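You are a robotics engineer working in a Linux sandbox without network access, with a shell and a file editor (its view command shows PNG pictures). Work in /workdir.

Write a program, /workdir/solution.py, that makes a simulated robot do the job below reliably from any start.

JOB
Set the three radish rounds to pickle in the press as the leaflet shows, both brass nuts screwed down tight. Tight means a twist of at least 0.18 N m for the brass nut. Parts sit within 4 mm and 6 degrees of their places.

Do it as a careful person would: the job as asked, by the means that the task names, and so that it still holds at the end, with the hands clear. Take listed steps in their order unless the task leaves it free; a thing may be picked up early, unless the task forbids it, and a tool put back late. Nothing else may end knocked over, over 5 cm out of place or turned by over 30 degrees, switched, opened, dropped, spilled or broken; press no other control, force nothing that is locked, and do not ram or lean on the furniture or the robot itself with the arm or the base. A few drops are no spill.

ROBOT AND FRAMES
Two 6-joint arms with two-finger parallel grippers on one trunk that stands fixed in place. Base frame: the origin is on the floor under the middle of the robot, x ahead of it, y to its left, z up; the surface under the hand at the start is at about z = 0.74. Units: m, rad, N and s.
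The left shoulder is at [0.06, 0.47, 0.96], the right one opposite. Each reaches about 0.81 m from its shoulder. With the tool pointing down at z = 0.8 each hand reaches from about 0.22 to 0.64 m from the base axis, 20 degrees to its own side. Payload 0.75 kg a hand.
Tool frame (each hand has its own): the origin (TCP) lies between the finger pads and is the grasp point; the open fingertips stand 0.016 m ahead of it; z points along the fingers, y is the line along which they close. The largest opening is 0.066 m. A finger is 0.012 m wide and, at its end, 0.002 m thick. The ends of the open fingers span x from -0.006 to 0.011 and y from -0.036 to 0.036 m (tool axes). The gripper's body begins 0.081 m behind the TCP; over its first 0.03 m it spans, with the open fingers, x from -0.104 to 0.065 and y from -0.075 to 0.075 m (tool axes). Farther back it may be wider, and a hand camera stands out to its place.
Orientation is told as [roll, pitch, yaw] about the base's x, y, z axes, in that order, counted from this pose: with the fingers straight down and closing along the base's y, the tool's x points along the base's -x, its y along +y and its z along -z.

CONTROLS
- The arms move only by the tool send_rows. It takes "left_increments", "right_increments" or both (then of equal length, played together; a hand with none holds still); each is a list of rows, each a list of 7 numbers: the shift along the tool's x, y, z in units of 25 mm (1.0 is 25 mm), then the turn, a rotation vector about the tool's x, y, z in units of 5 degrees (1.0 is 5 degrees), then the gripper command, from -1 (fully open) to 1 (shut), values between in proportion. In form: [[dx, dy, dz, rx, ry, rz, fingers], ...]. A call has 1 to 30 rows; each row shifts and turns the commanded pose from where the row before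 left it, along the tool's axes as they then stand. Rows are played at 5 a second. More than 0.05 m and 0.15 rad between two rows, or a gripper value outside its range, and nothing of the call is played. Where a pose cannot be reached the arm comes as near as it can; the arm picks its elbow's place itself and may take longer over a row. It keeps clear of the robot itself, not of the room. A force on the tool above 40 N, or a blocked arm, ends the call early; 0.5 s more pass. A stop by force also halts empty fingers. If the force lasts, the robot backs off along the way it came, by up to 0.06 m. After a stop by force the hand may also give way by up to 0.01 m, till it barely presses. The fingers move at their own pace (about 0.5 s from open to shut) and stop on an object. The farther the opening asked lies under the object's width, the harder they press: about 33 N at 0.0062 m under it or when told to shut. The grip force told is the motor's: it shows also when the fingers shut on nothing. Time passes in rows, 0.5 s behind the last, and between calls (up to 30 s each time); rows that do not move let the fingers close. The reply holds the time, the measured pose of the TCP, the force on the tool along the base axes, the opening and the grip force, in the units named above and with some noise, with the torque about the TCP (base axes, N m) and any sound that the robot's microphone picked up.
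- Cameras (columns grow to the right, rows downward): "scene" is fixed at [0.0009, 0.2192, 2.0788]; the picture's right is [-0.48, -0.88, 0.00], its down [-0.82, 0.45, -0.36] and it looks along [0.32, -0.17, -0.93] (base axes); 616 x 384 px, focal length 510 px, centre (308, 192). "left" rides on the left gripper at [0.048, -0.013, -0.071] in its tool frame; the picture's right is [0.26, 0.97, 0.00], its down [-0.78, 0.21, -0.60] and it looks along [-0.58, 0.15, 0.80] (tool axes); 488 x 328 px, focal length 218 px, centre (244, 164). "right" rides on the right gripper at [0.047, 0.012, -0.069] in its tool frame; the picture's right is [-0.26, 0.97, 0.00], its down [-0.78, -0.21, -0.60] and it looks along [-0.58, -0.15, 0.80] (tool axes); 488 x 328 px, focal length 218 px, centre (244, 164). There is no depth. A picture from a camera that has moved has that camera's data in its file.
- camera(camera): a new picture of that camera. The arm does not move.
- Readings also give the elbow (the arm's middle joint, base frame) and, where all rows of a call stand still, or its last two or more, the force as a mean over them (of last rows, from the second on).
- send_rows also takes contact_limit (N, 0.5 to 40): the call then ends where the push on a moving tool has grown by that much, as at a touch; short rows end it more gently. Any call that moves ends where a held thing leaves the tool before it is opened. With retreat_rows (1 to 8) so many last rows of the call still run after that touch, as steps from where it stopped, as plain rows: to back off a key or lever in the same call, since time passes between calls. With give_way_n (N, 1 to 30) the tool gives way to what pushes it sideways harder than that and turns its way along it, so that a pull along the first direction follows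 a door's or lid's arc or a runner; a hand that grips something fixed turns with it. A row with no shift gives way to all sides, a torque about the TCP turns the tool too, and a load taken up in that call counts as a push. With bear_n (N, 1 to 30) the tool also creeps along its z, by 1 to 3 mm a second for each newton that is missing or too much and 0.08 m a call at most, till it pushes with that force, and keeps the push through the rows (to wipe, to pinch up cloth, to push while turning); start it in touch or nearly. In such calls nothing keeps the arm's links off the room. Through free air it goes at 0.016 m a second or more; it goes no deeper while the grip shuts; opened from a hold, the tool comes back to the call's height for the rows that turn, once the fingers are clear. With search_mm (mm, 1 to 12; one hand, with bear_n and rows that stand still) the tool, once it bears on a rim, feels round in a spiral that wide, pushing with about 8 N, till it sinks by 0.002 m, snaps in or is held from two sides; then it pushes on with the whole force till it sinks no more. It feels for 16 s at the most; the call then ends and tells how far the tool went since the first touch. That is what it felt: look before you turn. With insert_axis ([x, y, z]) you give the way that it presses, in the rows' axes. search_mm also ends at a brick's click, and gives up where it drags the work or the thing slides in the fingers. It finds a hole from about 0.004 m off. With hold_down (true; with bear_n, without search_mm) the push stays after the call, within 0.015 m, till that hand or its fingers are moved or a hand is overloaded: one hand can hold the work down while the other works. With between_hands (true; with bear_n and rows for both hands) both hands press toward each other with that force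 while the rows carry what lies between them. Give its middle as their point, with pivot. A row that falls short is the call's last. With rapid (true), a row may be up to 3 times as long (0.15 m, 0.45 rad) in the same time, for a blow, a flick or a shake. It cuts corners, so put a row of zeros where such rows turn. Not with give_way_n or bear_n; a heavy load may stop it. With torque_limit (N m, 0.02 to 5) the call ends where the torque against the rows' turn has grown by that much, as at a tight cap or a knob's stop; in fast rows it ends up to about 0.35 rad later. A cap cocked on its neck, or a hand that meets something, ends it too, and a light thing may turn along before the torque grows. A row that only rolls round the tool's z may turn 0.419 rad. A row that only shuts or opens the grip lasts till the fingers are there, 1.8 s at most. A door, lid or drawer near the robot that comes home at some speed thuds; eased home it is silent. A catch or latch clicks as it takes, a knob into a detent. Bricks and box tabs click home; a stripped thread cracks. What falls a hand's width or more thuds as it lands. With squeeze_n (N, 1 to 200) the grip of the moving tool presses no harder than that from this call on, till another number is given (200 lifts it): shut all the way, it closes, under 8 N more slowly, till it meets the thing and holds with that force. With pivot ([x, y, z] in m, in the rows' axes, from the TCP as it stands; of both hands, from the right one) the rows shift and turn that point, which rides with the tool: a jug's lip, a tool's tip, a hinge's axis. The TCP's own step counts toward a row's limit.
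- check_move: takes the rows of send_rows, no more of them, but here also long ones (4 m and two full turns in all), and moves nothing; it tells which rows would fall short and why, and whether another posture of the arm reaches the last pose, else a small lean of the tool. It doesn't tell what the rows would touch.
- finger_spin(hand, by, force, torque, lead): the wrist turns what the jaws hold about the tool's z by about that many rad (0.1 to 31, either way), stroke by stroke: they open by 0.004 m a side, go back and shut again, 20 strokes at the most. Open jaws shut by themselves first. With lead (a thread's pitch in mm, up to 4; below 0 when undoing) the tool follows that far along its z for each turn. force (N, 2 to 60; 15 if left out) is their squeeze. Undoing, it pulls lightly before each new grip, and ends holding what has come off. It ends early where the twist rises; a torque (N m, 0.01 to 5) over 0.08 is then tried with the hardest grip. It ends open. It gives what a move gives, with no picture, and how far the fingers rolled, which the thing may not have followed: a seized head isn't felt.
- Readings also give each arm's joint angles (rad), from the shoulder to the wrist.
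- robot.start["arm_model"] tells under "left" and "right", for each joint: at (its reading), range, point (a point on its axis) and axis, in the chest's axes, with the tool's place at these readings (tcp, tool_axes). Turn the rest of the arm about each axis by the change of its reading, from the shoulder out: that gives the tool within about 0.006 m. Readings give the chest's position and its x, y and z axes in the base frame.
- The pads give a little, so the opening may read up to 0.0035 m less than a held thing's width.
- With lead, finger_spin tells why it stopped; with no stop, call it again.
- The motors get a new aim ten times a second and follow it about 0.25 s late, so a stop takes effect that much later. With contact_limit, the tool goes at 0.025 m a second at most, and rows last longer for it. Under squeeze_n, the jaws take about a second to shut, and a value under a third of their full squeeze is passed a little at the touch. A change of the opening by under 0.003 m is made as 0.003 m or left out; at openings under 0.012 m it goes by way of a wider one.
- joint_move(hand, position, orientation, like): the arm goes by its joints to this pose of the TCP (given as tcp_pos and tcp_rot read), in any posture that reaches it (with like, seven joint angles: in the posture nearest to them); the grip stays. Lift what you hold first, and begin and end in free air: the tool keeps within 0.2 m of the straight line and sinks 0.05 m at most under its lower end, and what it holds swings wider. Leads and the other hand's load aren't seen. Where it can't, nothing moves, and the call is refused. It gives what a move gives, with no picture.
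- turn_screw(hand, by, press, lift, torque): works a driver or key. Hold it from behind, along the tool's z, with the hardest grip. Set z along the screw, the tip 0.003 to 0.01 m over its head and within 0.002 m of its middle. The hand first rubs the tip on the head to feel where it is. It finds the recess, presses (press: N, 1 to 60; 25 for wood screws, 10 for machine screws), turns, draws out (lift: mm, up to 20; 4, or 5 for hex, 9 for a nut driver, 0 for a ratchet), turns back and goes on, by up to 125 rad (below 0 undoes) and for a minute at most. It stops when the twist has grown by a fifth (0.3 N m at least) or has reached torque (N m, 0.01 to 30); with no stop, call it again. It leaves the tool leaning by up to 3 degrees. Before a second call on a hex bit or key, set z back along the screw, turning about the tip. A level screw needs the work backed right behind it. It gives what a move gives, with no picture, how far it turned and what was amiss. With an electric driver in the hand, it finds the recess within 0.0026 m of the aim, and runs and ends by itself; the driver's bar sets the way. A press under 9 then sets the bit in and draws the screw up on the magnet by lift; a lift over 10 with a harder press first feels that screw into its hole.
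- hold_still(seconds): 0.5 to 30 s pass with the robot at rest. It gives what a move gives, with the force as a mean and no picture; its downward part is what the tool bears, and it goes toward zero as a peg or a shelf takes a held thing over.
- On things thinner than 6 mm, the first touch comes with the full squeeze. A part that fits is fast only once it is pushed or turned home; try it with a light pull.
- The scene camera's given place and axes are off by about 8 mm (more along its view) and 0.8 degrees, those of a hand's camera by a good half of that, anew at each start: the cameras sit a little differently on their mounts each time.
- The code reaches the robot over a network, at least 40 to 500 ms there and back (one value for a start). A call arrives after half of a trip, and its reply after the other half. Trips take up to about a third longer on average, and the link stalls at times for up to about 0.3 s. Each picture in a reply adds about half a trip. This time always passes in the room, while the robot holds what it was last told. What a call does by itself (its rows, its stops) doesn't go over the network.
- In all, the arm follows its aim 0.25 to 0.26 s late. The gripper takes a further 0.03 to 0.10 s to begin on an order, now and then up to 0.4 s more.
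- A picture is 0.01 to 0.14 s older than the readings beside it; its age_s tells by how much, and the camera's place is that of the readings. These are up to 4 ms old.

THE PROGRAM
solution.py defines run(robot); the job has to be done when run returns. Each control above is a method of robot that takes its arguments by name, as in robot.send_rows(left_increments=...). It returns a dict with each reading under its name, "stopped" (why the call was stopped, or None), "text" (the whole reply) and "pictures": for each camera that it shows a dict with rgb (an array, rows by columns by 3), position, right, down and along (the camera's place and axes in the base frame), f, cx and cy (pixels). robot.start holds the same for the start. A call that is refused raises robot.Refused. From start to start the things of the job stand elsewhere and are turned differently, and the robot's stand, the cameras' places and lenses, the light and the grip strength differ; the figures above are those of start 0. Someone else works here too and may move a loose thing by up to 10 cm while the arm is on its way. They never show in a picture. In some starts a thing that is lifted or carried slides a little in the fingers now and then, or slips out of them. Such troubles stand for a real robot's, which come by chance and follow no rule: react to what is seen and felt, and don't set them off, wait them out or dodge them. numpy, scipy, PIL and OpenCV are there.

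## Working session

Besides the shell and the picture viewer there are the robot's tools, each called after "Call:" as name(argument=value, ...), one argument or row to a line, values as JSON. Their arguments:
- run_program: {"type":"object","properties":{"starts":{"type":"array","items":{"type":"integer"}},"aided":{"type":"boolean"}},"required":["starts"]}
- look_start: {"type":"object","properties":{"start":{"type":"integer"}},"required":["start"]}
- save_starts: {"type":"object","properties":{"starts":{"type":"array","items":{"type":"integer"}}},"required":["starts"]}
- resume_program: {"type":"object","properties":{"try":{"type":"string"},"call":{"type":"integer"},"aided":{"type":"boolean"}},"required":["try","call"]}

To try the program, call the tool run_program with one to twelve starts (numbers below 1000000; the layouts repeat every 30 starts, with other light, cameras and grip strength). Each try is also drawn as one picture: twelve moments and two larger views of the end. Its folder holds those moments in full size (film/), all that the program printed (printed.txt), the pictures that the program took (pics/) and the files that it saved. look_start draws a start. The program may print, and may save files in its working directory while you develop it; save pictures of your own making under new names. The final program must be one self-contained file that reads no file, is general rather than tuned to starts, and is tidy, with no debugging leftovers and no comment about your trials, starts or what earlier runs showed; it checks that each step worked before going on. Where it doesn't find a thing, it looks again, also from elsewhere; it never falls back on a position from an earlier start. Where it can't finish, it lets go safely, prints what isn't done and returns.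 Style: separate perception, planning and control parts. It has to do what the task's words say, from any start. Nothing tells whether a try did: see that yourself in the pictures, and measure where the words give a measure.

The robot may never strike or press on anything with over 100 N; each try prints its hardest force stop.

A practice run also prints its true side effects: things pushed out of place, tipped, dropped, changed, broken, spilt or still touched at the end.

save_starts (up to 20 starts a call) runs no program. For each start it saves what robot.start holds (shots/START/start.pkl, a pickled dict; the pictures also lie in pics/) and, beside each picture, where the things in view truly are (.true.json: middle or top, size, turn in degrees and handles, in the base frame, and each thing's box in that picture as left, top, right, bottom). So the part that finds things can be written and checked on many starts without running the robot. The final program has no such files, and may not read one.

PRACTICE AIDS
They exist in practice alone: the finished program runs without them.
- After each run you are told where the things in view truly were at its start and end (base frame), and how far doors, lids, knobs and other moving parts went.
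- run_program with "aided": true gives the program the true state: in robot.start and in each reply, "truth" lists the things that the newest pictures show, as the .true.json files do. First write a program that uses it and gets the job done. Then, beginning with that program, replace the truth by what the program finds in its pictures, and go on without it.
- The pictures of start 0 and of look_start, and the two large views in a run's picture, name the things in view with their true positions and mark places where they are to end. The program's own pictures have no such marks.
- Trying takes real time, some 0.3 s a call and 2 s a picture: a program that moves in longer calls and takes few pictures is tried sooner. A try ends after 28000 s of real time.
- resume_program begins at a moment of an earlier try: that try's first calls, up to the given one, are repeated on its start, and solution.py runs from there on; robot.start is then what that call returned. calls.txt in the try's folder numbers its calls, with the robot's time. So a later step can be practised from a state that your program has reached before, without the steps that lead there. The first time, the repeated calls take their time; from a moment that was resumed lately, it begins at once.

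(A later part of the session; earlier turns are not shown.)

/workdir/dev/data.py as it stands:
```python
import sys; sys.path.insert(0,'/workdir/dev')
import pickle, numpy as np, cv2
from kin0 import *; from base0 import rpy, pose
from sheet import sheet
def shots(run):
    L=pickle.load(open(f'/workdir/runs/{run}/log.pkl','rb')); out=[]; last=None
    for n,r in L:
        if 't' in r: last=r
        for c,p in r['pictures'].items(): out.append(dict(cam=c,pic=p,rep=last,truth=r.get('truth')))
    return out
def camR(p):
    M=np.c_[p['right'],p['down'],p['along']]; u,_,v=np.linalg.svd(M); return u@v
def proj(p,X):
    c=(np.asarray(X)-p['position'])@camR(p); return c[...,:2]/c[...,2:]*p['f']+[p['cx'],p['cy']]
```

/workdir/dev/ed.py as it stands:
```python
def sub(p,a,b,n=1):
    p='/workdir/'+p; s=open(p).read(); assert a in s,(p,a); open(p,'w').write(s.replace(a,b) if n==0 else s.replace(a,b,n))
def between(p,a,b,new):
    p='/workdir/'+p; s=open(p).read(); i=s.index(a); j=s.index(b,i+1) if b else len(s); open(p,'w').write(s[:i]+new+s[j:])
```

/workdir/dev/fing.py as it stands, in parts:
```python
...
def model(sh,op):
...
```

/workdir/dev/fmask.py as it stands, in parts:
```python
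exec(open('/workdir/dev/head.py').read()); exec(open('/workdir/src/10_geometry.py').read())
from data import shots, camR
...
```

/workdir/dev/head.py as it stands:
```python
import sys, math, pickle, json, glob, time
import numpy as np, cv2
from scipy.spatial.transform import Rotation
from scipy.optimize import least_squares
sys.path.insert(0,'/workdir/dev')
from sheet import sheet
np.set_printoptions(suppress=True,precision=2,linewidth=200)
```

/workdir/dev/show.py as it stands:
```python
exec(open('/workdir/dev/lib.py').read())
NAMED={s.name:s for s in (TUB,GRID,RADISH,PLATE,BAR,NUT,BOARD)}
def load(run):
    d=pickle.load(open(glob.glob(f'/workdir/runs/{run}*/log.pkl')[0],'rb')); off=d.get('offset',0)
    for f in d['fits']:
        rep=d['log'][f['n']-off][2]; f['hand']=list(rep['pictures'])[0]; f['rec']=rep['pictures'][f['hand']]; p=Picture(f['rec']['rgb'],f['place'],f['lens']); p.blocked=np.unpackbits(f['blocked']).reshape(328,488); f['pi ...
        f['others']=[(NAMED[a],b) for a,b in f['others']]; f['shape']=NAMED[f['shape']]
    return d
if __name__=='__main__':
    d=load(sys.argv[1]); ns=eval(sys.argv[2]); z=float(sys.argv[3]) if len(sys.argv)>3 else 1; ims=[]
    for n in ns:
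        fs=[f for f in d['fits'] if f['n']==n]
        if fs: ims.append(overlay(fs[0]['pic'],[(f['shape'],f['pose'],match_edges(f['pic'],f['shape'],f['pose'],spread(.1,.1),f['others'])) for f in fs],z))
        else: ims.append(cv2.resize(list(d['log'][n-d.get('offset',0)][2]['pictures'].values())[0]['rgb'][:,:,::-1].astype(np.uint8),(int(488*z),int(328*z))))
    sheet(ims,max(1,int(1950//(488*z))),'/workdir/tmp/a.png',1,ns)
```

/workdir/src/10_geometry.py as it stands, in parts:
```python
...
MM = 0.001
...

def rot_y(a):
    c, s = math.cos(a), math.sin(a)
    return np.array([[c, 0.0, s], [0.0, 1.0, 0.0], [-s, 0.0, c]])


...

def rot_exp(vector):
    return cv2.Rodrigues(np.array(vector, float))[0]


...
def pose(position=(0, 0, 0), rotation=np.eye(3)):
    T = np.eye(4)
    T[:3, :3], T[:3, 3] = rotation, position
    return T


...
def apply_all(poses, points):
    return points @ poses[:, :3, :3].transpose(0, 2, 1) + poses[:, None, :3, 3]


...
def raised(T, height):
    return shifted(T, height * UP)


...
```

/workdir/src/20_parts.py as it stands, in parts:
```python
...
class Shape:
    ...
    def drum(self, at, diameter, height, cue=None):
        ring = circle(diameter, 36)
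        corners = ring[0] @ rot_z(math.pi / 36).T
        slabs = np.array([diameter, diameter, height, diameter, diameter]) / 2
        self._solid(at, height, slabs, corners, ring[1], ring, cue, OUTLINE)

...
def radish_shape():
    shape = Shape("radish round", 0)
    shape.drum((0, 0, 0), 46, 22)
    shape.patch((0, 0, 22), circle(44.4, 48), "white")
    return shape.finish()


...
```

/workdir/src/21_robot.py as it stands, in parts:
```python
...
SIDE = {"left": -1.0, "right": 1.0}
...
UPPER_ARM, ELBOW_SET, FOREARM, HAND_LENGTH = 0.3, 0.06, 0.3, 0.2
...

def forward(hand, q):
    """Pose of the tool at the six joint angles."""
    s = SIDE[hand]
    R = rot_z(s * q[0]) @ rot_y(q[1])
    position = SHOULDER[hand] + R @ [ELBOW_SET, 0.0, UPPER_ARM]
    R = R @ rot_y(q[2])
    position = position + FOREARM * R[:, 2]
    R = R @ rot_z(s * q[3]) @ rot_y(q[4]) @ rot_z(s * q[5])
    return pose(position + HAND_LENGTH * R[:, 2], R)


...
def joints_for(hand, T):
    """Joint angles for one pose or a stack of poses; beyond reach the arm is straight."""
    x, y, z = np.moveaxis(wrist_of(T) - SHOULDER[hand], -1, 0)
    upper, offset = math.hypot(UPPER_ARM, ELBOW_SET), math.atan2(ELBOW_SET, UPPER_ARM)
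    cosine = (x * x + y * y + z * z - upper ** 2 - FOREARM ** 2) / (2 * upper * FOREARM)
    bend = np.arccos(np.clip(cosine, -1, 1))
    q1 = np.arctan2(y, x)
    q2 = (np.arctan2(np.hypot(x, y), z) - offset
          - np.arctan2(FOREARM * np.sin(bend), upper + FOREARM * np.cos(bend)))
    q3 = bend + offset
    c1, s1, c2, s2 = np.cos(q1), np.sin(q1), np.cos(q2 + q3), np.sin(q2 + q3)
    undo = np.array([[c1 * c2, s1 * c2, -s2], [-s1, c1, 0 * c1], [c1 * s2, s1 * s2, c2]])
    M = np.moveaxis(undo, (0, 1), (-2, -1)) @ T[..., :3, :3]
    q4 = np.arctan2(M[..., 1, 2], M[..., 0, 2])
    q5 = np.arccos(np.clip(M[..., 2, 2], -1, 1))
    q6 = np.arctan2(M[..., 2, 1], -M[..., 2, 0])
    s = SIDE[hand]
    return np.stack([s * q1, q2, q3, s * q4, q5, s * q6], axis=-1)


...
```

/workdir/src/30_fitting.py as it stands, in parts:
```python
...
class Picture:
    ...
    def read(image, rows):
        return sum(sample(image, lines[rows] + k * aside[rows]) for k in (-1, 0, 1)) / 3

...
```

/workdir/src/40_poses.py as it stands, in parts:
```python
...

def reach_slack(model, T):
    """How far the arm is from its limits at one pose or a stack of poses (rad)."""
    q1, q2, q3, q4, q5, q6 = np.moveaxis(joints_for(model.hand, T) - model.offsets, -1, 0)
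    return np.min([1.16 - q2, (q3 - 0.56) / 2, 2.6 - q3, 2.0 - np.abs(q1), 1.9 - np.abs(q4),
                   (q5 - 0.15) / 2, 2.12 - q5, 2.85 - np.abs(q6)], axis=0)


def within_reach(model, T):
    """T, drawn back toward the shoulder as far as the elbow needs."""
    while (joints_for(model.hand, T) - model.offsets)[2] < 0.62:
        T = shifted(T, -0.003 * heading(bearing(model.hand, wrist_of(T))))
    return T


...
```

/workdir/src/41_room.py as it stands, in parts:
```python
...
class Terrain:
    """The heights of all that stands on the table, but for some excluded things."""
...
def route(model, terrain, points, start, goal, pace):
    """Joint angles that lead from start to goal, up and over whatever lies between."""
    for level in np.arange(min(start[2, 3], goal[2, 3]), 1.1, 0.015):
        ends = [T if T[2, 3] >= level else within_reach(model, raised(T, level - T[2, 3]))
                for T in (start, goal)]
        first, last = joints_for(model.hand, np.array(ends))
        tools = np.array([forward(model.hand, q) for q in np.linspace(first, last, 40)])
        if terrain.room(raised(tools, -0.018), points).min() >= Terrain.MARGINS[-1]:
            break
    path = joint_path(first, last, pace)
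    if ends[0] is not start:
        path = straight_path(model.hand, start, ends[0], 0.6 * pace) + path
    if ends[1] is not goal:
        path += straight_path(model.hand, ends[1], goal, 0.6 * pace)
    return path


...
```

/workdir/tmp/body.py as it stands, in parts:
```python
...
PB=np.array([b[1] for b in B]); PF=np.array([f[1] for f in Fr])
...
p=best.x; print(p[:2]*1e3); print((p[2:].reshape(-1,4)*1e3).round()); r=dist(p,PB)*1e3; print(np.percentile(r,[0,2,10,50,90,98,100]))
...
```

```bash
cd /workdir; cat dev/refit.py tmp/r1.py; cat src/30_fitting.py
```

```text
exec(open('/workdir/dev/show.py').read().split("if __name__")[0])
INV={v.name:k for k,v in SH.items()}
def err(f,T):
    tr=[t for t in f['truth'] or [] if t['name']==INV[f['shape'].name]]
    if not tr: return None,None
    c=apply(T,[0,0,f['shape'].corners[:,2].max()/2]); t=min(tr,key=lambda t:np.linalg.norm(c-t['centre'])); return (c-t['centre'])*1e3,t
def cases(runs,name):
    out=[]
    for run in runs:
        d=load(run); seen=set()
        ref=[(f['pose'][:2,3],e,math.radians(wrap(math.degrees(yaw_of(f['pose']))-t['yaw'],180))) for f in d['fits'] if f['shape'] in(TUB,GRID,PLATE) for e,t in [err(f,f['pose'])] if e is not None and np.linalg.norm(e)<20]
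        w=np.median([r[2] for r in ref]); rot=lambda p:np.r_[-w*(p[1]),w*(p[0]-.48),0]*1e3; b0=np.median([e-rot(p) for p,e,_ in ref],axis=0)
        for f in d['fits']:
            if f['shape'].name==name and f['n'] not in seen and err(f,f['pose'])[1] and (err(f,f['pose'])[1].get('tilt') or 0)<4 and np.linalg.norm(err(f,f['pose'])[0])<20:
                seen.add(f['n']); f['base']=b0+rot(f['pose'][:2,3]); f['run']=run; out.append(f)
    return out
exec(open('/workdir/dev/refit.py').read())
C=cases(['019_start21','019_start7','020','032_start0','032_start1','032_start2'],'radish round'); print(len(C))
def mk(cue,top=44.4,dia=46,z0=0,h=22):
    s=Shape("radish round",0); s.drum((0,0,z0),dia,h,cue); s.patch((0,0,22),circle(top,48),"white"); return s.finish()
rng=np.random.default_rng(0)
for label,s in (('old',None),('top',mk(None)),('mirror',mk('mirror',z0=.5,h=19)),('white',mk('white',z0=.5,h=19))):
    E=[];S=[]
    for f in C:
        if s is None: T=f['pose']; sp=1
        else:
            e,t=err(f,f['pose']); p=flat_pose(*(np.array(t['centre'][:2])+f['base'][:2]/1e3+rng.normal(size=2)*.002),0,t['centre'][2]-.011+f['base'][2]/1e3)
            r=fit(f['pic'],s,p,spread(np.array([4,4,2.5]),.3),f['others']); T=r.pose; sp=r.support
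        E.append(err(f,T)[0]-f['base']); S.append(sp)
    E=np.array(E); h=np.linalg.norm(E[:,:2],axis=1); print(label,'xy rms',np.sqrt((h**2).mean()).round(2),'max',np.sort(h)[-4:],'z',E[:,2].mean().round(2),E[:,2].std().round(2),np.abs(E[:,2]).max().round(1),'support',np.percentile(S,[0,10,50]))
    print('   ',[(f['run'][-2:],f['n'],e.round(1).tolist()) for f,e in zip(C,E) if f['run'][-1]=='2' and f['n'] in(302,304,312)])
    print('   worst',[(f['run'][-7:],f['n'],e.round(1).tolist(),round(sp,2)) for f,e,sp in sorted(zip(C,E,S),key=lambda x:-np.linalg.norm(x[1]))[:5]])


# ======================================================================================
# Perception: fitting a shape to the edges in a picture
# ======================================================================================

NEAR = 0.2
Matches = namedtuple("Matches", "index pixel normal worth crease tried")
Sighting = namedtuple("Sighting", "pose support count matches")


def sample(image, pixels):
    pixels = pixels.astype(np.float32)
    return cv2.remap(image, pixels[..., 0], pixels[..., 1], cv2.INTER_LINEAR,
                     borderMode=cv2.BORDER_REPLICATE)


class Picture:
    """A picture with the place and lens of its camera."""

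    def __init__(self, rgb, place, lens):
        self.rgb = np.asarray(rgb, np.float32)
        self.place, self.lens = place, np.array(lens, float)
        self.blocked = np.zeros(self.rgb.shape[:2], np.uint8)
        self.blocked[:2], self.blocked[-2:], self.blocked[:, :2], self.blocked[:, -2:] = 1, 1, 1, 1
        self._logs, self._cues = cv2.split(np.log(self.rgb + 8)), {}

    def cue(self, name):
        if name not in self._cues:
            self._cues[name] = CUES[name](*self._logs)
        return self._cues[name]

    def pixels(self, points):
        """Pixels of points that are given along the camera's axes."""
        return points[..., :2] / np.maximum(points[..., 2:], 0.002) * self.lens[0] + self.lens[1:]

    def project(self, T, points):
        return self.pixels(apply(inverse(self.place) @ T, points))

    def block(self, T, hulls, margin):
        """Leave out the part of the picture that these convex hulls cover."""
        for hull in hulls:
            outline = cv2.convexHull(np.clip(self.project(T, hull), -9000, 9000).astype(np.int32))
            cv2.fillConvexPoly(self.blocked, outline, 1)
            cv2.polylines(self.blocked, [outline], True, 1, 2 * margin)

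    def is_clear(self, pixels):
        return sample(self.blocked, pixels.reshape(1, -1, 2)).reshape(pixels.shape[:-1]) == 0


def crossings(shape, origin, targets):
    """Where rays from origin (0) through targets (1) enter and leave each solid."""
    start = (origin - shape.centres) @ SLAB_AXES.T
    pace = ((targets - origin) @ SLAB_AXES.T)[:, None] + 1e-12
    first, second = (-shape.slabs - start) / pace, (shape.slabs - start) / pace
    return np.minimum(first, second).max(2), np.maximum(first, second).min(2)


def visible_edges(picture, shape, T, others):
    """Indices of the edge points that the picture should show, and which of them are creases.

    A crease has the thing itself on both sides.
    """
    view = inverse(T) @ picture.place
    eye = view[:3, 3]
    sight = unit(eye - shape.point)
    facing, other = (shape.face * sight).sum(1), (shape.other * sight).sum(1)
    creases = (shape.kind == CORNER) & (np.minimum(facing, other) > 0.08)
    seen = np.where(shape.kind <= OUTLINE, facing * other < 0, facing > 0.15) | creases
    depth = (shape.point - eye) @ view[:3, 2]
    seen &= (depth > 0.02) & ((depth < NEAR) | (shape.kind != FINE_MARK))
    index = np.flatnonzero(seen & picture.is_clear(picture.project(T, shape.point)))
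    if len(shape.centres) and len(index):
        enter, leave = crossings(shape, eye, shape.point[index] + 0.0005 * shape.face[index])
        hits = (enter < leave) & (leave > 0) & (np.arange(len(shape.centres)) != shape.solid[index, None])
        creases[index] |= hits.any(1) & (shape.kind[index] <= OUTLINE)
        index = index[~(hits & (enter < 0.99)).any(1)]
    index = index[~creases[index] | (depth[index] < 2 * NEAR)]
    for other_shape, other_pose in others:
        relative = inverse(other_pose) @ T
        enter, leave = crossings(other_shape, apply(relative, eye),
                                 apply(relative, shape.point[index]))
        index = index[~((enter < leave) & (leave > 0) & (enter < 0.97)).any(1)]
    return index, creases[index]


def telling_edges(picture, shape, T, others):
    index, creases = visible_edges(picture, shape, T, others)
    return index[~creases]


def edge_frames(picture, shape, T, index):
    """Pixels of edge points, and the directions in which they lead off the thing."""
    points = shape.point[index]
    pixels = picture.project(T, points)
    along = unit(picture.project(T, points + 1e-4 * shape.tangent[index]) - pixels)
    outward = shape.other[index] + shape.face[index] * (shape.kind[index, None] <= OUTLINE)
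    normals = along[:, ::-1] * [-1, 1]
    flip = ((picture.project(T, points + 1e-4 * outward) - pixels) * normals).sum(1) < 0
    return pixels, np.where(flip[:, None], -normals, normals)


def edge_jacobian(picture, T, points, normals):
    """How far edge points move across their edges (pixels) when T is nudged."""
    relative = inverse(picture.place) @ T
    seen = apply(relative, points)
    depth = np.maximum(seen[:, 2:], 0.002)
    pull = np.c_[normals, -(normals * seen[:, :2]).sum(1, keepdims=True) / depth]
    pull = pull * picture.lens[0] / depth @ relative[:3, :3]
    return np.c_[pull, np.cross(points, pull)]


def smoothed(profiles, sigma):
    return cv2.GaussianBlur(profiles, (int(sigma * 6) | 1, 1), sigma, borderType=cv2.BORDER_REPLICATE)


def edge_profiles(picture, shape, index, pixels, normals, steps):
    """Along a line across each edge point: its cue's strength, plain contrast, and the colours."""
    lines = pixels[:, None] + steps[:, None] * normals[:, None]
    aside = (normals[:, ::-1] * [-1.2, 1.2])[:, None]

    def read(image, rows):
        return sum(sample(image, lines[rows] + k * aside[rows]) for k in (-1, 0, 1)) / 3

    def fall(values):
        return -5 * np.gradient(smoothed(values, 1.6), axis=1)

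    ridges, strength = shape.kind[index, None] == RIDGE, np.zeros(lines.shape[:2], np.float32)
    for cue in np.unique(shape.cue[index]):
        rows = shape.cue[index] == cue
        values = read(picture.cue(CUE_NAMES[cue]), rows)
        strength[rows] = np.where(ridges[rows], 2 * (smoothed(values, 2.5) - smoothed(values, 7)), fall(values))
    colours = read(picture.rgb, slice(None))
    contrast = np.linalg.norm(fall(np.log(colours + 20)), axis=2)
    clear = cv2.dilate(sample(picture.blocked, lines), np.ones((1, 5), np.uint8)) == 0
    return strength * clear, contrast * clear, colours


def peak_merits(strength, least, offsets):
    """Peaks of the profiles, the strong and the near ones first; offsets are in standard deviations."""
    peaks = (strength >= np.roll(strength, 1, 1)) & (strength >= np.roll(strength, -1, 1))
    peaks &= (strength > least) & (np.abs(offsets) <= 2.5)
    return peaks * np.sqrt(np.abs(strength)) * np.exp(-0.25 * offsets ** 2)


def match_edges(picture, shape, T, covariance, others):
    """Look across each visible edge point, as far as the pose is in doubt, for its edge.

    Where glare or shade hides the thing's colour, any sharp edge will do, but is worth less.
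    """
    index, creases = visible_edges(picture, shape, T, others)
    if not len(index):
        return Matches(index, np.zeros((0, 2)), np.zeros((0, 2)), np.zeros(0), creases, 0)
    pixels, normals = edge_frames(picture, shape, T, index)
    J = edge_jacobian(picture, T, shape.point[index], normals)
    doubt = np.clip(np.sqrt(((J @ covariance) * J).sum(1)), 1.0, 12.0)[:, None]
    half = int(5 * doubt.max()) + 10
    steps = np.arange(-half, half + 1) * 0.5
    strength, contrast, colours = edge_profiles(picture, shape, index, pixels, normals, steps)
    merit = peak_merits(strength, 0.07, steps / doubt)
    typical = merit.any(1) & ~creases
    contrast *= creases[:, None] | (strength > -0.07) & (shape.kind[index, None] != RIDGE)
    merit = np.where(typical[:, None], merit, peak_merits(contrast, 0.18, steps / doubt))
    rows = np.flatnonzero(merit.any(1))
    around = (rows[:, None], merit[rows].argmax(1)[:, None] + np.arange(-4, 5))
    # A step lies where the colour changes fastest, a ridge where the cue is strongest.
    colours, strength = colours[around], strength[around]
    jump = colours[:, -2:].mean(1) - colours[:, :2].mean(1)
    change = np.gradient((colours * jump[:, None]).sum(2), axis=1)
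    weights = np.where(shape.kind[index[rows], None] == RIDGE, strength, change)
    weights = np.maximum(weights - 0.3 * weights.max(1, keepdims=True), 1e-6)
    offsets = (weights * steps[around[1]]).sum(1) / weights.sum(1)
    found = pixels[rows] + offsets[:, None] * normals[rows]
    tried = np.where(shape.cue[index] == CUE_NAMES.index("mirror"), 0.5, 1.0)[~creases].sum()
    return Matches(index[rows], found, normals[rows], np.where(typical[rows], 1.0, 0.6), creases[rows], tried)


def misfit(picture, shape, T, matches):
    gaps = picture.project(T, shape.point[matches.index]) - matches.pixel
    return (gaps * matches.normal).sum(1)


def refine(picture, shape, T, prior, covariance, others, doubt):
    """Pull T onto the edges, with a search that narrows from doubt down to a pixel."""
    stiffness = np.linalg.inv(covariance)
    for share in (1.0, 0.6, 0.35, 0.2, 0.1, 0.03, 0.0):
        matches = match_edges(picture, shape, T, doubt * share ** 2, others)
        points = shape.point[matches.index]
        for _ in range(3):
            J = edge_jacobian(picture, T, points, matches.normal)
            gaps = misfit(picture, shape, T, matches)
            scale = 0.6 + 0.7 * share * np.sqrt(((J @ doubt) * J).sum(1)).clip(0, 12)
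            weights = matches.worth ** 2 / (scale ** 2 + gaps ** 2)
            information = J.T @ (J * weights[:, None])
            pull = J.T @ (weights * gaps) + stiffness @ difference(prior, T)
            T = nudged(T, -np.linalg.solve(information + stiffness, pull))
    worth = matches.worth * (np.abs(misfit(picture, shape, T, matches)) < 1.3)
    return Sighting(T, worth[~matches.crease].sum() / max(matches.tried, 1), worth.sum(), matches)


def likely_poses(picture, shape, prior, covariance, others, keep):
    """Among many poses drawn round the prior, those under which most edges show."""
    index = telling_edges(picture, shape, prior, others)
    if len(index) < 8:
        return []
    index = index[::1 + len(index) // 90]
    _, normals = edge_frames(picture, shape, prior, index)
    steps = np.random.default_rng(0).multivariate_normal(np.zeros(6), covariance, 4000) * 1.2
    turns = Rotation.from_rotvec(steps[:, 3:]).as_matrix()
    pixels = picture.project(prior, shape.point[index] @ turns.transpose(0, 2, 1) + steps[:, None, :3])
    scores = np.zeros(pixels.shape[:2])
    for cue, kind in set(zip(shape.cue[index], shape.kind[index] == RIDGE)):
        columns = (shape.cue[index] == cue) & ((shape.kind[index] == RIDGE) == kind)
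        image = cv2.GaussianBlur(picture.cue(CUE_NAMES[cue]), (0, 0), 2.5)
        at, across = pixels[:, columns], 4 * normals[columns]
        inner, outer = sample(image, at - across), sample(image, at + across)
        rise = 4 * (sample(image, at) - (inner + outer) / 2) if kind else inner - outer
        scores[:, columns] = np.clip(rise, -0.1, 0.2)
    totals = (scores * (sample(picture.blocked, pixels) == 0)).sum(1)
    chosen = []
    for k in np.argsort(-totals)[:200]:
        if len(chosen) < keep and all(np.abs(pixels[k] - pixels[j]).mean() > 4 for j in chosen):
            chosen.append(k)
    return [nudged(prior, steps[k]) for k in chosen]


def fit(picture, shape, prior, covariance, others=(), tries=3):
    """The pose near the prior that the picture supports best."""
    sightings = [refine(picture, shape, prior, prior, covariance, others, covariance)]
    for T in likely_poses(picture, shape, prior, covariance, others, tries):
        sightings.append(refine(picture, shape, T, prior, covariance, others, covariance / 6))

    def merit(sighting):
        step = difference(prior, sighting.pose)
        return sighting.count * (0.5 + sighting.support) - step @ np.linalg.solve(covariance, step)

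    return max(sightings, key=merit)
```

```bash
cd /workdir; grep -n "" runs/032_start1/dev.txt | awk -F'[][ ]' '$2>=108 && $2<=148' | cut -d: -f2- | cut -c1-170; python dev/trace.py 032_start1 126 143; python dev/trace.py 032_start1 318 334
```

```text
[108 218s]    fit tub 0.99/174 [-0.5  1.   0.3] [ 0.3 -0.3 -0.1] err [ 4.6  0.8 -0. ] yaw 0.3 tilt 0.4/0
[108 218s]    fit grid 0.81/227 [ 0.2 -1.   4.2] [-1.  -1.   0.6] err [4.9 1.9 1.7] yaw 0.9 tilt 1.5/0
[108 218s]   SEAT est [ 0.2 -0.6  1.9] true [(array([-1. , -0. , 22.5]), 0)]
[108 218s] CARRY radish round left lean -20 merit 2.7 [342.5 193.3] -> a radish round in bay 2
[111 237s]    fit radis 1.00/48 [-1.  -1.6  1.7] [-2.7  2.   0. ] err [ 1.9 -0.8  1.7] yaw 0.0 tilt 3.3/0
[112 239s]    settle l 0 [ 1.4  1.6 -4.3] 
[113 239s]    fit radis 1.00/48 [-0.2  0.3 -0.1] [ 0.9 -0.  -0. ] err [ 1.7 -0.6  1.5] yaw 0.0 tilt 2.6/0
[114 241s]    fingers 62 -> 62.0 0.1
[114 241s]    settle l 0 [ 1.2  0.  -3.3] 
[117 245s]    descend l 3 [ 0.3  0.7 -2.1] False
[118 248s]    fingers 0 -> 44.6 11.3
[121 250s]    fit radis 0.97/36 [ 0.6 -0.5 -1.3] [0.8 0.3 0.2] err [2.2 0.5 0.2] yaw 0.0 tilt 2.7/0
[123 258s]    fit radis 0.88/31 [-0.7 -0.5  0.6] [-0.1 -0.4  0.1] err [ 5.7 -1.4 -0. ] yaw 0.0 tilt 1.0/3
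[123 258s]    fit radis 0.88/31 [-0.2 -0.5  0.4] [-0.  -1.9  0. ] err [ 5.8 -1.2 -0.2] yaw 0.0 tilt 2.5/3
[123 258s]    fit radis 0.76/28 [ 1.6 -0.8 -0.4] [-1.  -7.1 -0.1] err [ 5.8 -0.4 -1. ] yaw 0.0 tilt 7.6/3
[123 258s]    fit tub 0.97/95 [-0.3 -0.7  0. ] [ 0.3 -0.2 -0.1] err [ 5.3  0.6 -0.3] yaw 0.2 tilt 0.3/0
[125 260s]    fit radis 0.86/30 [0.1 0.  0.2] [ 0.1 -0.5 -0. ] err [ 5.  -0.4 -0. ] yaw 0.0 tilt 1.0/3
[125 260s]    fit radis 1.00/36 [1.3 0.4 0. ] [ 0.8 -4.1 -0.1] err [ 4.7  0.1 -0.2] yaw 0.0 tilt 4.6/3
[125 260s]    fit tub 0.97/64 [-0.2 -0.4  0.3] [-0.1  0.1  0.1] err [ 5.6  0.5 -0.1] yaw 0.3 tilt 0.2/0
[129 266s]    settle l 4 [ 0.3 -0.9  2.4] 
[130 266s]    fit radis 1.00/36 [ 0.  -0.1  0.2] [0.  0.1 0. ] err [5.  0.6 0.6] yaw 0.0 tilt 0.0/2
[130 266s]    fit tub 0.94/59 [-0.  -0.   0.3] [-0.1  0.1  0.1] err [5.4 0.6 0.2] yaw 0.3 tilt 0.1/0
[130 266s]    settle l 0 [ 0.1 -1.   1.3] 
[135 274s]    descend l 5 [1.1 3.3 6.8] False
[136 275s]    descend l 1 [ 0.1  2.6 -0.9] False
[137 276s]    descend l 1 [ 0.7  2.6 -0.1] False
[137 276s]    settle l 0 [ 0.7  0.  -0.1] 
[142 283s]    descend l 5 [ 3.9 15.4  8.1] True
[143 285s]    fingers 51 -> 49.0 0.2
[148 291s]    fit tub 0.98/200 [-0.3  0.1  1. ] [ 0.  -0.1 -0.1] err [5.3 0.2 0.7] yaw 0.3 tilt 0.1/0
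[148 291s]    fit radis 1.00/48 [-0.4  0.6  3.2] [-0.1 -1.2 -0. ] err [5.5 0.5 3.8] yaw 0.0 tilt 0.9/0
[148 291s]   SEAT est [-3.6 -2.5  2.8] true [(array([-4. , -2.1, 27. ]), 0)]
[148 291s] CARRY radish round right lean 0 merit 4.1 [ 444.5 -248.5] -> a radish round in bay 1
126 l 2 daim [ -15  -82  140   66 -134  -67] dq [ -15  -55  150   65 -142  -70] lag [ -7 -43  -1   7  -6  -6] [468.    6.1 836.4] F [ 5 -5 -1] 
127 l 2 daim [  5  15 -19  -9   8  13] dq [-1 -4  6  1 -4  2] lag [ -1 -24 -26  -3   6   5] [468.2   6.6 837.1] F [-1  1 -1] 
128 l 2 daim [-1 -3  3  4 -3 -6] dq [ 1  0 -5 -1  6  1] lag [ -2 -27 -18   2  -3  -2] [468.    6.3 838.7] F [-1  1 -2] 
129 l 2 daim [ 1  0  9 -1 -9  0] dq [ 0  0 -2  0 -3  1] lag [ -2 -28  -7   1  -8  -2] [468.9   5.6 839.3] F [ 2 -3 -2] 
131 l 4 daim [ -1  22  14   7 -17 -13] dq [  0   5   9   6 -20  -7] lag [ -2 -10  -2   3  -6  -8] [469.4   4.7 834.5] F [ 1 -1  1] 
132 l 4 daim [  0  11   7   3 -17  -6] dq [  0  12   5   3 -16  -6] lag [ -2 -11  -1   3  -6  -8] [469.8   4.7 826.3] F [0 0 1] 
133 l 4 daim [  0  11   6   3 -16  -6] dq [  0  11   4   4 -16  -6] lag [ -1 -11   2   2  -6  -9] [470.3   4.3 819.2] F [1 0 0] 
134 l 4 daim [  0  12   5   3 -16  -6] dq [  0   9  12   2 -16  -6] lag [-2 -8 -6  4 -6 -8] [469.1   5.5 810.3] F [ 0 -1  1] 
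135 l 3 daim [  0   8  -3   2 -10  -4] dq [  0   6   5   1 -15  -2] lag [ -1  -7 -14   5  -1 -11] [470.    5.4 805.6] F [-2  2  1] 
136 l 3 daim [ 0  0 -6  0  2  0] dq [ 0  0  1  3  2 -9] lag [ -1  -7 -21   1   0  -2] [469.1   5.5 804.9] F [-2  4  1] 
137 l 2 daim [ 0  0  0 -1  0  7] dq [ 0  3 -7 -7  7  6] lag [ -2 -10 -14   7  -8  -1] [469.5   6.  804.9] F [-4  4  0] 
138 l 3 daim [  0   5  12   2  -8 -10] dq [  0   5   2   5 -10  -4] lag [ -1 -10  -4   5  -6  -6] [469.7   5.4 801.6] F [-1  2  1] 
139 l 3 daim [  0  10   2   2 -11  -5] dq [  0  10  -1   0 -10   0] lag [ -1 -10  -1   7  -7 -11] [470.4   5.3 796.4] F [0 0 1] 
140 l 3 daim [  0  10   1   2 -11  -5] dq [  0   3   2   6 -10  -7] lag [-1 -4 -1  3 -8 -9] [470.6   4.3 794.3] F [0 0 4] 
141 l 3 daim [  0  10   1   2 -10  -4] dq [  0   2   1   4 -10  -1] lag [ -1   5  -1   2  -8 -13] [471.5   3.  793.5] F [-3  4  9] 
142 l 2 daim [  0 -32  -8   0   3  11] dq [ 1 -1  1  0 -3  1] lag [ -2 -27 -10   2  -2  -2] [471.7   2.7 793.7] F [ 0 -1  1] 
143 l 1 daim [0 0 0 0 0 0] dq [ 2 -1 -2 -1 11  3] lag [ -4 -26  -9   3 -13  -5] [469.7   2.9 794.3] F [-2  1  0] 
319 l 27 daim [ -15  326 -542  -26  202   82] dq [  -7  325 -533  -26  198   82] lag [ -6 -10  -7  12  -4  -9] [468.1   3.9 854.1] F [-1  0  0] 
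321 l 2 daim [  5   9 -14  -3  -6   5] dq [ 0 15 -8  4 -3  0] lag [ -1 -15 -14   4  -6  -4] [468.3   2.7 848.1] F [-5  4 -1] 
322 l 2 daim [  0 -12   7  -2  -4  -1] dq [ 0  0 -1  1 -5 -2] lag [ -1 -27  -7   1  -5  -2] [469.3   2.1 848.7] F [ 2 -2 -2] 
324 l 4 daim [ -7  26   7  12  -9 -15] dq [  0  13  11   2 -13  -8] lag [ -7 -15 -10  11  -1  -8] [468.2   3.5 837.7] F [-2  1  0] 
325 l 3 daim [  0   9  -4   4 -14  -7] dq [-1 12 -3  7 -8 -9] lag [ -6 -18 -12   8  -7  -6] [468.7   2.7 831.9] F [-5  4 -2] 
326 l 2 daim [  5 -10   5  -7  -2  10] dq [  0   3   6  -1 -12   1] lag [ -1 -30 -13   2   2   2] [469.4   2.9 828.8] F [ 4 -3 -2] 
327 l 3 daim [ -1  24  14  12 -17 -20] dq [  0   1  16   6 -17  -9] lag [ -2  -7 -15   8   2  -9] [468.5   3.6 823.7] F [-1  2  2] 
328 l 3 daim [  0   9  -7   3 -12  -6] dq [  0   6  -6   9 -10 -10] lag [ -2  -4 -16   3   1  -5] [470.3   1.  823. ] F [-2  1  2] 
329 l 3 daim [ 0  9 14  3 -9 -6] dq [ 0  1  1  5 -9 -5] lag [-1  4 -3  1  0 -6] [471.1  -0.  822.8] F [-3  2  8] 
330 l 2 daim [  1 -32  -6   4  -2   3] dq [ 0  2 -5 -1  6  0] lag [ -1 -30  -3   5  -8  -3] [471.    0.1 823. ] F [-1  1  0] 
331 l 1 daim [0 0 0 0 0 0] dq [ 0 -2  3  0 -6 -2] lag [  0 -28  -6   6  -2  -1] [471.8   0.1 823.2] F [ 2 -3  0] 
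332 l 2 daim [-1  0 -2 -1  0 -2] dq [ 0  0 -1  1  1 -2] lag [ -1 -28  -8   4  -3  -1] [471.8   0.2 823.2] F [ 3 -3  0] 
333 l 7 daim [  0 -73 -61 -27 108  53] dq [  1 -56 -64 -21 112  48] lag [ -1 -45  -5  -1  -7   5] [471.2  -1.1 873.5] F [-1  0 -1] 
334 l 1 daim [0 0 0 0 0 0] dq [ 0 -1  0 -8 -6  5] lag [ -2 -44  -5   7  -1   0] [472.9  -0.9 873.8] F [ 3 -3 -1] 
```

```bash
cd /workdir; cat > tmp/m.py <<'E'
exec(open('/workdir/dev/lib.py').read())
import re
A=[]
for r in glob.glob('/workdir/runs/032*')+glob.glob('/workdir/runs/02[0-4]*'):
    try: d=pickle.load(open(r+'/log.pkl','rb'))
    except Exception: continue
    off=d.get('offset',0)
    for l in open(r+'/dev.txt'):
        m=re.match(r'\[(\d+) \d+s\]\s+descend (.) (\d+) .*(True|False)',l)
        if m and m[4]=='False' and int(m[3])>=2:
            h={'l':'left','r':'right'}[m[2]]; n=int(m[1]); R=[d['log'][k-off][2] for k in range(n-int(m[3])+1,n+1)]
            M=np.array([x[h+'_moment'][:2] for x in R]); F=np.array([x[h+'_ft_force'][2] for x in R])
            A.append((np.linalg.norm(M,axis=1).max(),np.linalg.norm(M-M[0],axis=1).max(),F.max(),(F-F[0]).max(),r[-11:],n))
a=np.array([x[:4] for x in A]); print(len(A)); print(np.percentile(a,[50,80,90,95,100],axis=0)); print([(x[4:],round(x[0],2),round(x[1],2),x[2]) for x in sorted(A)[-12:]])
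E
python tmp/m.py
cat >> tmp/body.py <<'E'
def gap(p,P):
    S=np.array([[0,p[2],p[3],p[4]],[0,-p[2],p[3],p[4]],[0,p[5],p[6],p[7]],[0,-p[5],p[6],p[7]],[p[8],0,p[9],p[10]],[p[11],0,p[12],p[13]]]); c=apply_all(P,S[:,:3])
    return (np.maximum(c[...,0]-p[0],c[...,2]-p[1])-S[:,3]).min(1)
p0=np.array([155,818,35,-8,35,37,-65,56,-117,-114,24,60,-84,20])*1e-3
o=least_squares(lambda p:np.r_[gap(p,PB),(p-p0)*.1],p0); print((o.x*1e3).round(),np.percentile(gap(o.x,PB)*1e3,[0,2,10,50,90,98,100]))
E
python tmp/body.py | tail -1
```

```text
64
[[0.07 0.07 1.45 0.35]
 [0.09 0.1  1.7  0.9 ]
 [0.1  0.12 2.07 1.27]
 [0.14 0.13 2.37 1.9 ]
 [0.21 0.27 2.8  2.9 ]]
[(('022_start21', 310), np.float64(0.09), np.float64(0.06), np.float64(0.4)), (('/032_start1', 98), np.float64(0.09), np.float64(0.09), np.float64(1.7)), (('/032_start0', 60), np.float64(0.09), np.float64(0.14), np.float64(1.7)), (('/032_start2', 238), np.float64(0.09), np.float64(0.02), np.float64(2.0)), (('/032_start1', 36), np.float64(0.1), np.float64(0.11), np.float64(1.2)), (('/032_start0', 99), np.float64(0.1), np.float64(0.08), np.float64(1.0)), (('022_start21', 296), np.float64(0.11), np.float64(0.1), np.float64(1.5)), (('/032_start0', 138), np.float64(0.11), np.float64(0.16), np.float64(2.4)), (('024_start21', 375), np.float64(0.14), np.float64(0.06), np.float64(0.3)), (('/032_start2', 505), np.float64(0.15), np.float64(0.09), np.float64(0.2)), (('/032_start1', 403), np.float64(0.16), np.float64(0.07), np.float64(0.8)), (('020_start21', 313), np.float64(0.21), np.float64(0.27), np.float64(2.8))]
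[ 161.  817.   31.   -9.   30.   34.  -65.   48.  -84. -123.   43.   55.  -87.   19.] [-9.71 -8.22 -5.63 -0.11  5.54 10.46 14.54]
```

```bash
cd /workdir; cp -r src tmp/src_032; cat > tmp/e.py <<'E'
exec(open('/workdir/dev/ed.py').read())
g='src/10_geometry.py'
between(g,'def rot_y(a):','def rot_exp','''def matrices(rows):
    """One matrix or a stack of them, from entries that are numbers or arrays."""
    return np.moveaxis(np.array(rows), (0, 1), (-2, -1))


def rot_y(a):
    c, s = np.cos(a), np.sin(a)
    return matrices([[c, 0 * c, s], [0 * c, 0 * c + 1, 0 * c], [-s, 0 * c, c]])


def rot_z(a):
    c, s = np.cos(a), np.sin(a)
    return matrices([[c, -s, 0 * c], [s, c, 0 * c], [0 * c, 0 * c, 0 * c + 1]])


''')
sub(g,'''    T = np.eye(4)
    T[:3, :3], T[:3, 3] = rotation, position
    return T
''','''    T = np.zeros((*np.shape(position)[:-1], 4, 4))
    T[..., :3, :3], T[..., :3, 3], T[..., 3, 3] = rotation, position, 1.0
    return T
''')
sub(g,"poses[:, :3, :3].transpose(0, 2, 1) + poses[:, None, :3, 3]","poses[..., :3, :3].swapaxes(-1, -2) + poses[..., None, :3, 3]")
r='src/21_robot.py'
sub(r,'''    """Pose of the tool at the six joint angles."""
    s = SIDE[hand]
''','''    """Pose of the tool at the six joint angles, or at a stack of them."""
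    s, q = SIDE[hand], np.moveaxis(q, -1, 0)
''')
sub(r,"position + FOREARM * R[:, 2]","position + FOREARM * R[..., 2]")
sub(r,"position + HAND_LENGTH * R[:, 2], R)","position + HAND_LENGTH * R[..., 2], R)")
sub(r,'''    undo = np.array([[c1 * c2, s1 * c2, -s2], [-s1, c1, 0 * c1], [c1 * s2, s1 * s2, c2]])
    M = np.moveaxis(undo, (0, 1), (-2, -1)) @ T[..., :3, :3]
''','''    M = matrices([[c1 * c2, s1 * c2, -s2], [-s1, c1, 0 * c1], [c1 * s2, s1 * s2, c2]]) @ T[..., :3, :3]
''')
sub(r,'''

def forward(hand, q):''','''# The robot keeps the hand, taken as these balls (middle and radius), off its own stand.
HAND_BALLS = np.array([[0, 31, -9, 30], [0, -31, -9, 30], [0, 34, -65, 48], [0, -34, -65, 48],
                       [-84, 0, -123, 43], [55, 0, -87, 19]]) * MM
STAND_FRONT, STAND_TOP = 0.177, 0.833


def forward(hand, q):''')
p='src/40_poses.py'
between(p,'def reach_slack','def within_reach','''def stand_gap(model, joints):
    """How far the hand keeps from the robot's stand at these true joint angles."""
    middles = apply_all(forward(model.hand, joints - model.offsets), HAND_BALLS[:, :3])
    return (np.maximum(middles[..., 0] - STAND_FRONT, middles[..., 2] - STAND_TOP) - HAND_BALLS[:, 3]).min(-1)


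def reach_slack(model, T):
    """How far the arm is from its limits at one pose or a stack of poses (rad)."""
    joints = joints_for(model.hand, T)
    q1, q2, q3, q4, q5, q6 = np.moveaxis(joints - model.offsets, -1, 0)
    return np.min([1.16 - q2, (q3 - 0.56) / 2, 2.6 - q3, 2.0 - np.abs(q1), 1.9 - np.abs(q4),
                   (q5 - 0.15) / 2, 2.12 - q5, 2.85 - np.abs(q6), 4 * stand_gap(model, joints)], axis=0)


''')
sub('src/41_room.py','''        tools = np.array([forward(model.hand, q) for q in np.linspace(first, last, 40)])
        if terrain.room(raised(tools, -0.018), points).min() >= Terrain.MARGINS[-1]:
''','''        joints = np.linspace(first, last, 40)
        room = terrain.room(raised(forward(model.hand, joints), -0.018), points)
        if room.min() >= Terrain.MARGINS[-1] and stand_gap(model, joints).min() > 0:
''')
# round things
sub('src/20_parts.py','''    shape.drum((0, 0, 0), 46, 22)
''','''    shape.drum((0, 0, 0.5), 46, 20.5, "mirror")
''')
E
python tmp/e.py; grep -n "size\[2\]\|slabs\[0\|centres\[0" src/*.py; cat dev/p1.py
```

```text
src/32_survey.py:199:        top = level + shape.centres[0, 2] + shape.slabs[0, 2]
src/43_planner.py:103:        for level, margin in ((TABLE_Z, 0.016), (TABLE_Z + BOARD.size[2], 0.008)):
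src/61_skills.py:49:    return shape.size[2] - apply(grip, [0, 0, FINGERTIP])[2] + 0.004
src/62_fitting_in.py:77:    return [(bar @ post)[2, 3] - TUB.size[2] for post in POST_PLACES]
exec(open('/workdir/dev/lib.py').read())
from lay import layout
def true_world(s):
    W=World(); R=TopView.RASTER; c=np.zeros(R.shape,np.uint8); pts=R.points(0)
    for t in layout(s):
        T=flat_pose(*t['centre'][:2],math.radians(t['yaw']),t['centre'][2]-t['size'][2]/2)
        if t['name'] in SH:
            th=next((x for x in W.things if x.shape is SH[t['name']] and x.pose is None),None)
            if th: th.pose=T; T[2,3]=TABLE_Z+(0.006 if T[2,3]>.7445 else 0.003 if T[2,3]>.7415 else 0)
        else: cv2.fillConvexPoly(c,R.hull(apply(T,np.array([[1,1,0],[1,-1,0],[-1,1,0],[-1,-1,0]])*(np.array(t['size'])/2+.006))),1)
    c[(pts[...,0]>.715)&(np.abs(pts[...,1]+.02)<.19)]=1
    d=cv2.distanceTransform(c,cv2.DIST_L2,3)*R.cell
    W.clutter=c*(TABLE_Z+.06+np.where(pts[...,0]>.7,1.4,.3)*d); W.bare=(c==0)&(pts[...,0]>.25); return W
def lean_of(G): return round(math.degrees(math.asin(G[2,0]*-1)))
def play(s,seed=0,shake=False):
    W=true_world(s); rng=np.random.default_rng(seed+s); M={h:ArmModel(h) for h in SIDE}
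    for m in M.values(): m.errors[:6]=rng.normal(size=6)*np.radians([1,.8,1,3,2,3])
    P=Planner(W,M); out=[]; t0=time.time(); W.tub.pose[2,3]=TABLE_Z; W.place(W.tub,W.tub.pose)
    def do(m):
        if isinstance(m,Carry):
            out.append(f"{m.thing.shape.name[:3]}{'' if m.seat else '>'}{m.hand[0].upper()}{lean_of(m.grip)}({m.merit:.1f})"); m.thing.pose=m.target
            if m.seat: m.thing.seat=inverse(W.tub.pose)@m.target
            else: m.thing.stopovers+=1
        elif isinstance(m,Slide): out.append(f"slide-{m.thing.shape.name[:3]}{m.hand[0].upper()}{round(math.degrees(math.acos(-m.press[2,2])))}{(m.shift[:2]*100).round().astype(int)}"); m.thing.pose=shifted(m.thing.pose,m.shift)
        else:
            out.append(f"drag{m.hand[0].upper()}{lean_of(m.grip)}{(m.shift[:2]*1e3).round().astype(int)}"); a=(W.tub.pose@m.post)[:3,3]+m.shift; b=(W.tub.pose@inverse(m.post))[:3,3]; u=unit(a-b)*np.sign(m.post[0,3])
            W.place(W.tub,flat_pose(*(a-u*m.post[0,3])[:2],math.atan2(u[1],u[0])))
    for st in [GRID_SEAT,*RADISH_SEATS,PLATE_SEAT,BAR_SEAT,*NUT_SEATS]:
        for k in range(14):
            ths=P.candidates(st)
            if shake and k==0:
                t=ths[0]; te=Terrain(W,t); c=shifted(flat_pose(*t.position[:2],yaw_of(t.pose)),np.c_[rng.uniform(-.07,.07,(200,2)),np.zeros(200)]); c=c[(te.crowding(t.shape,c,.005)==0)&(c[:,0,3]<.68)]
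                if len(c): t.pose=c[0]
            m=P.next_move(st)
            if m is None: out.append('FAIL:'+st.name); t=ths[0]; t.seat=st.pose; t.pose=W.tub.pose@st.pose; break
            do(m)
            if getattr(m,'seat',None): break
        else: out.append('LOOP')
    print(s,*out,f'{time.time()-t0:.0f}s',flush=True)
if __name__=='__main__':
    for s in eval(sys.argv[1]): play(s,shake=len(sys.argv)>2)
```

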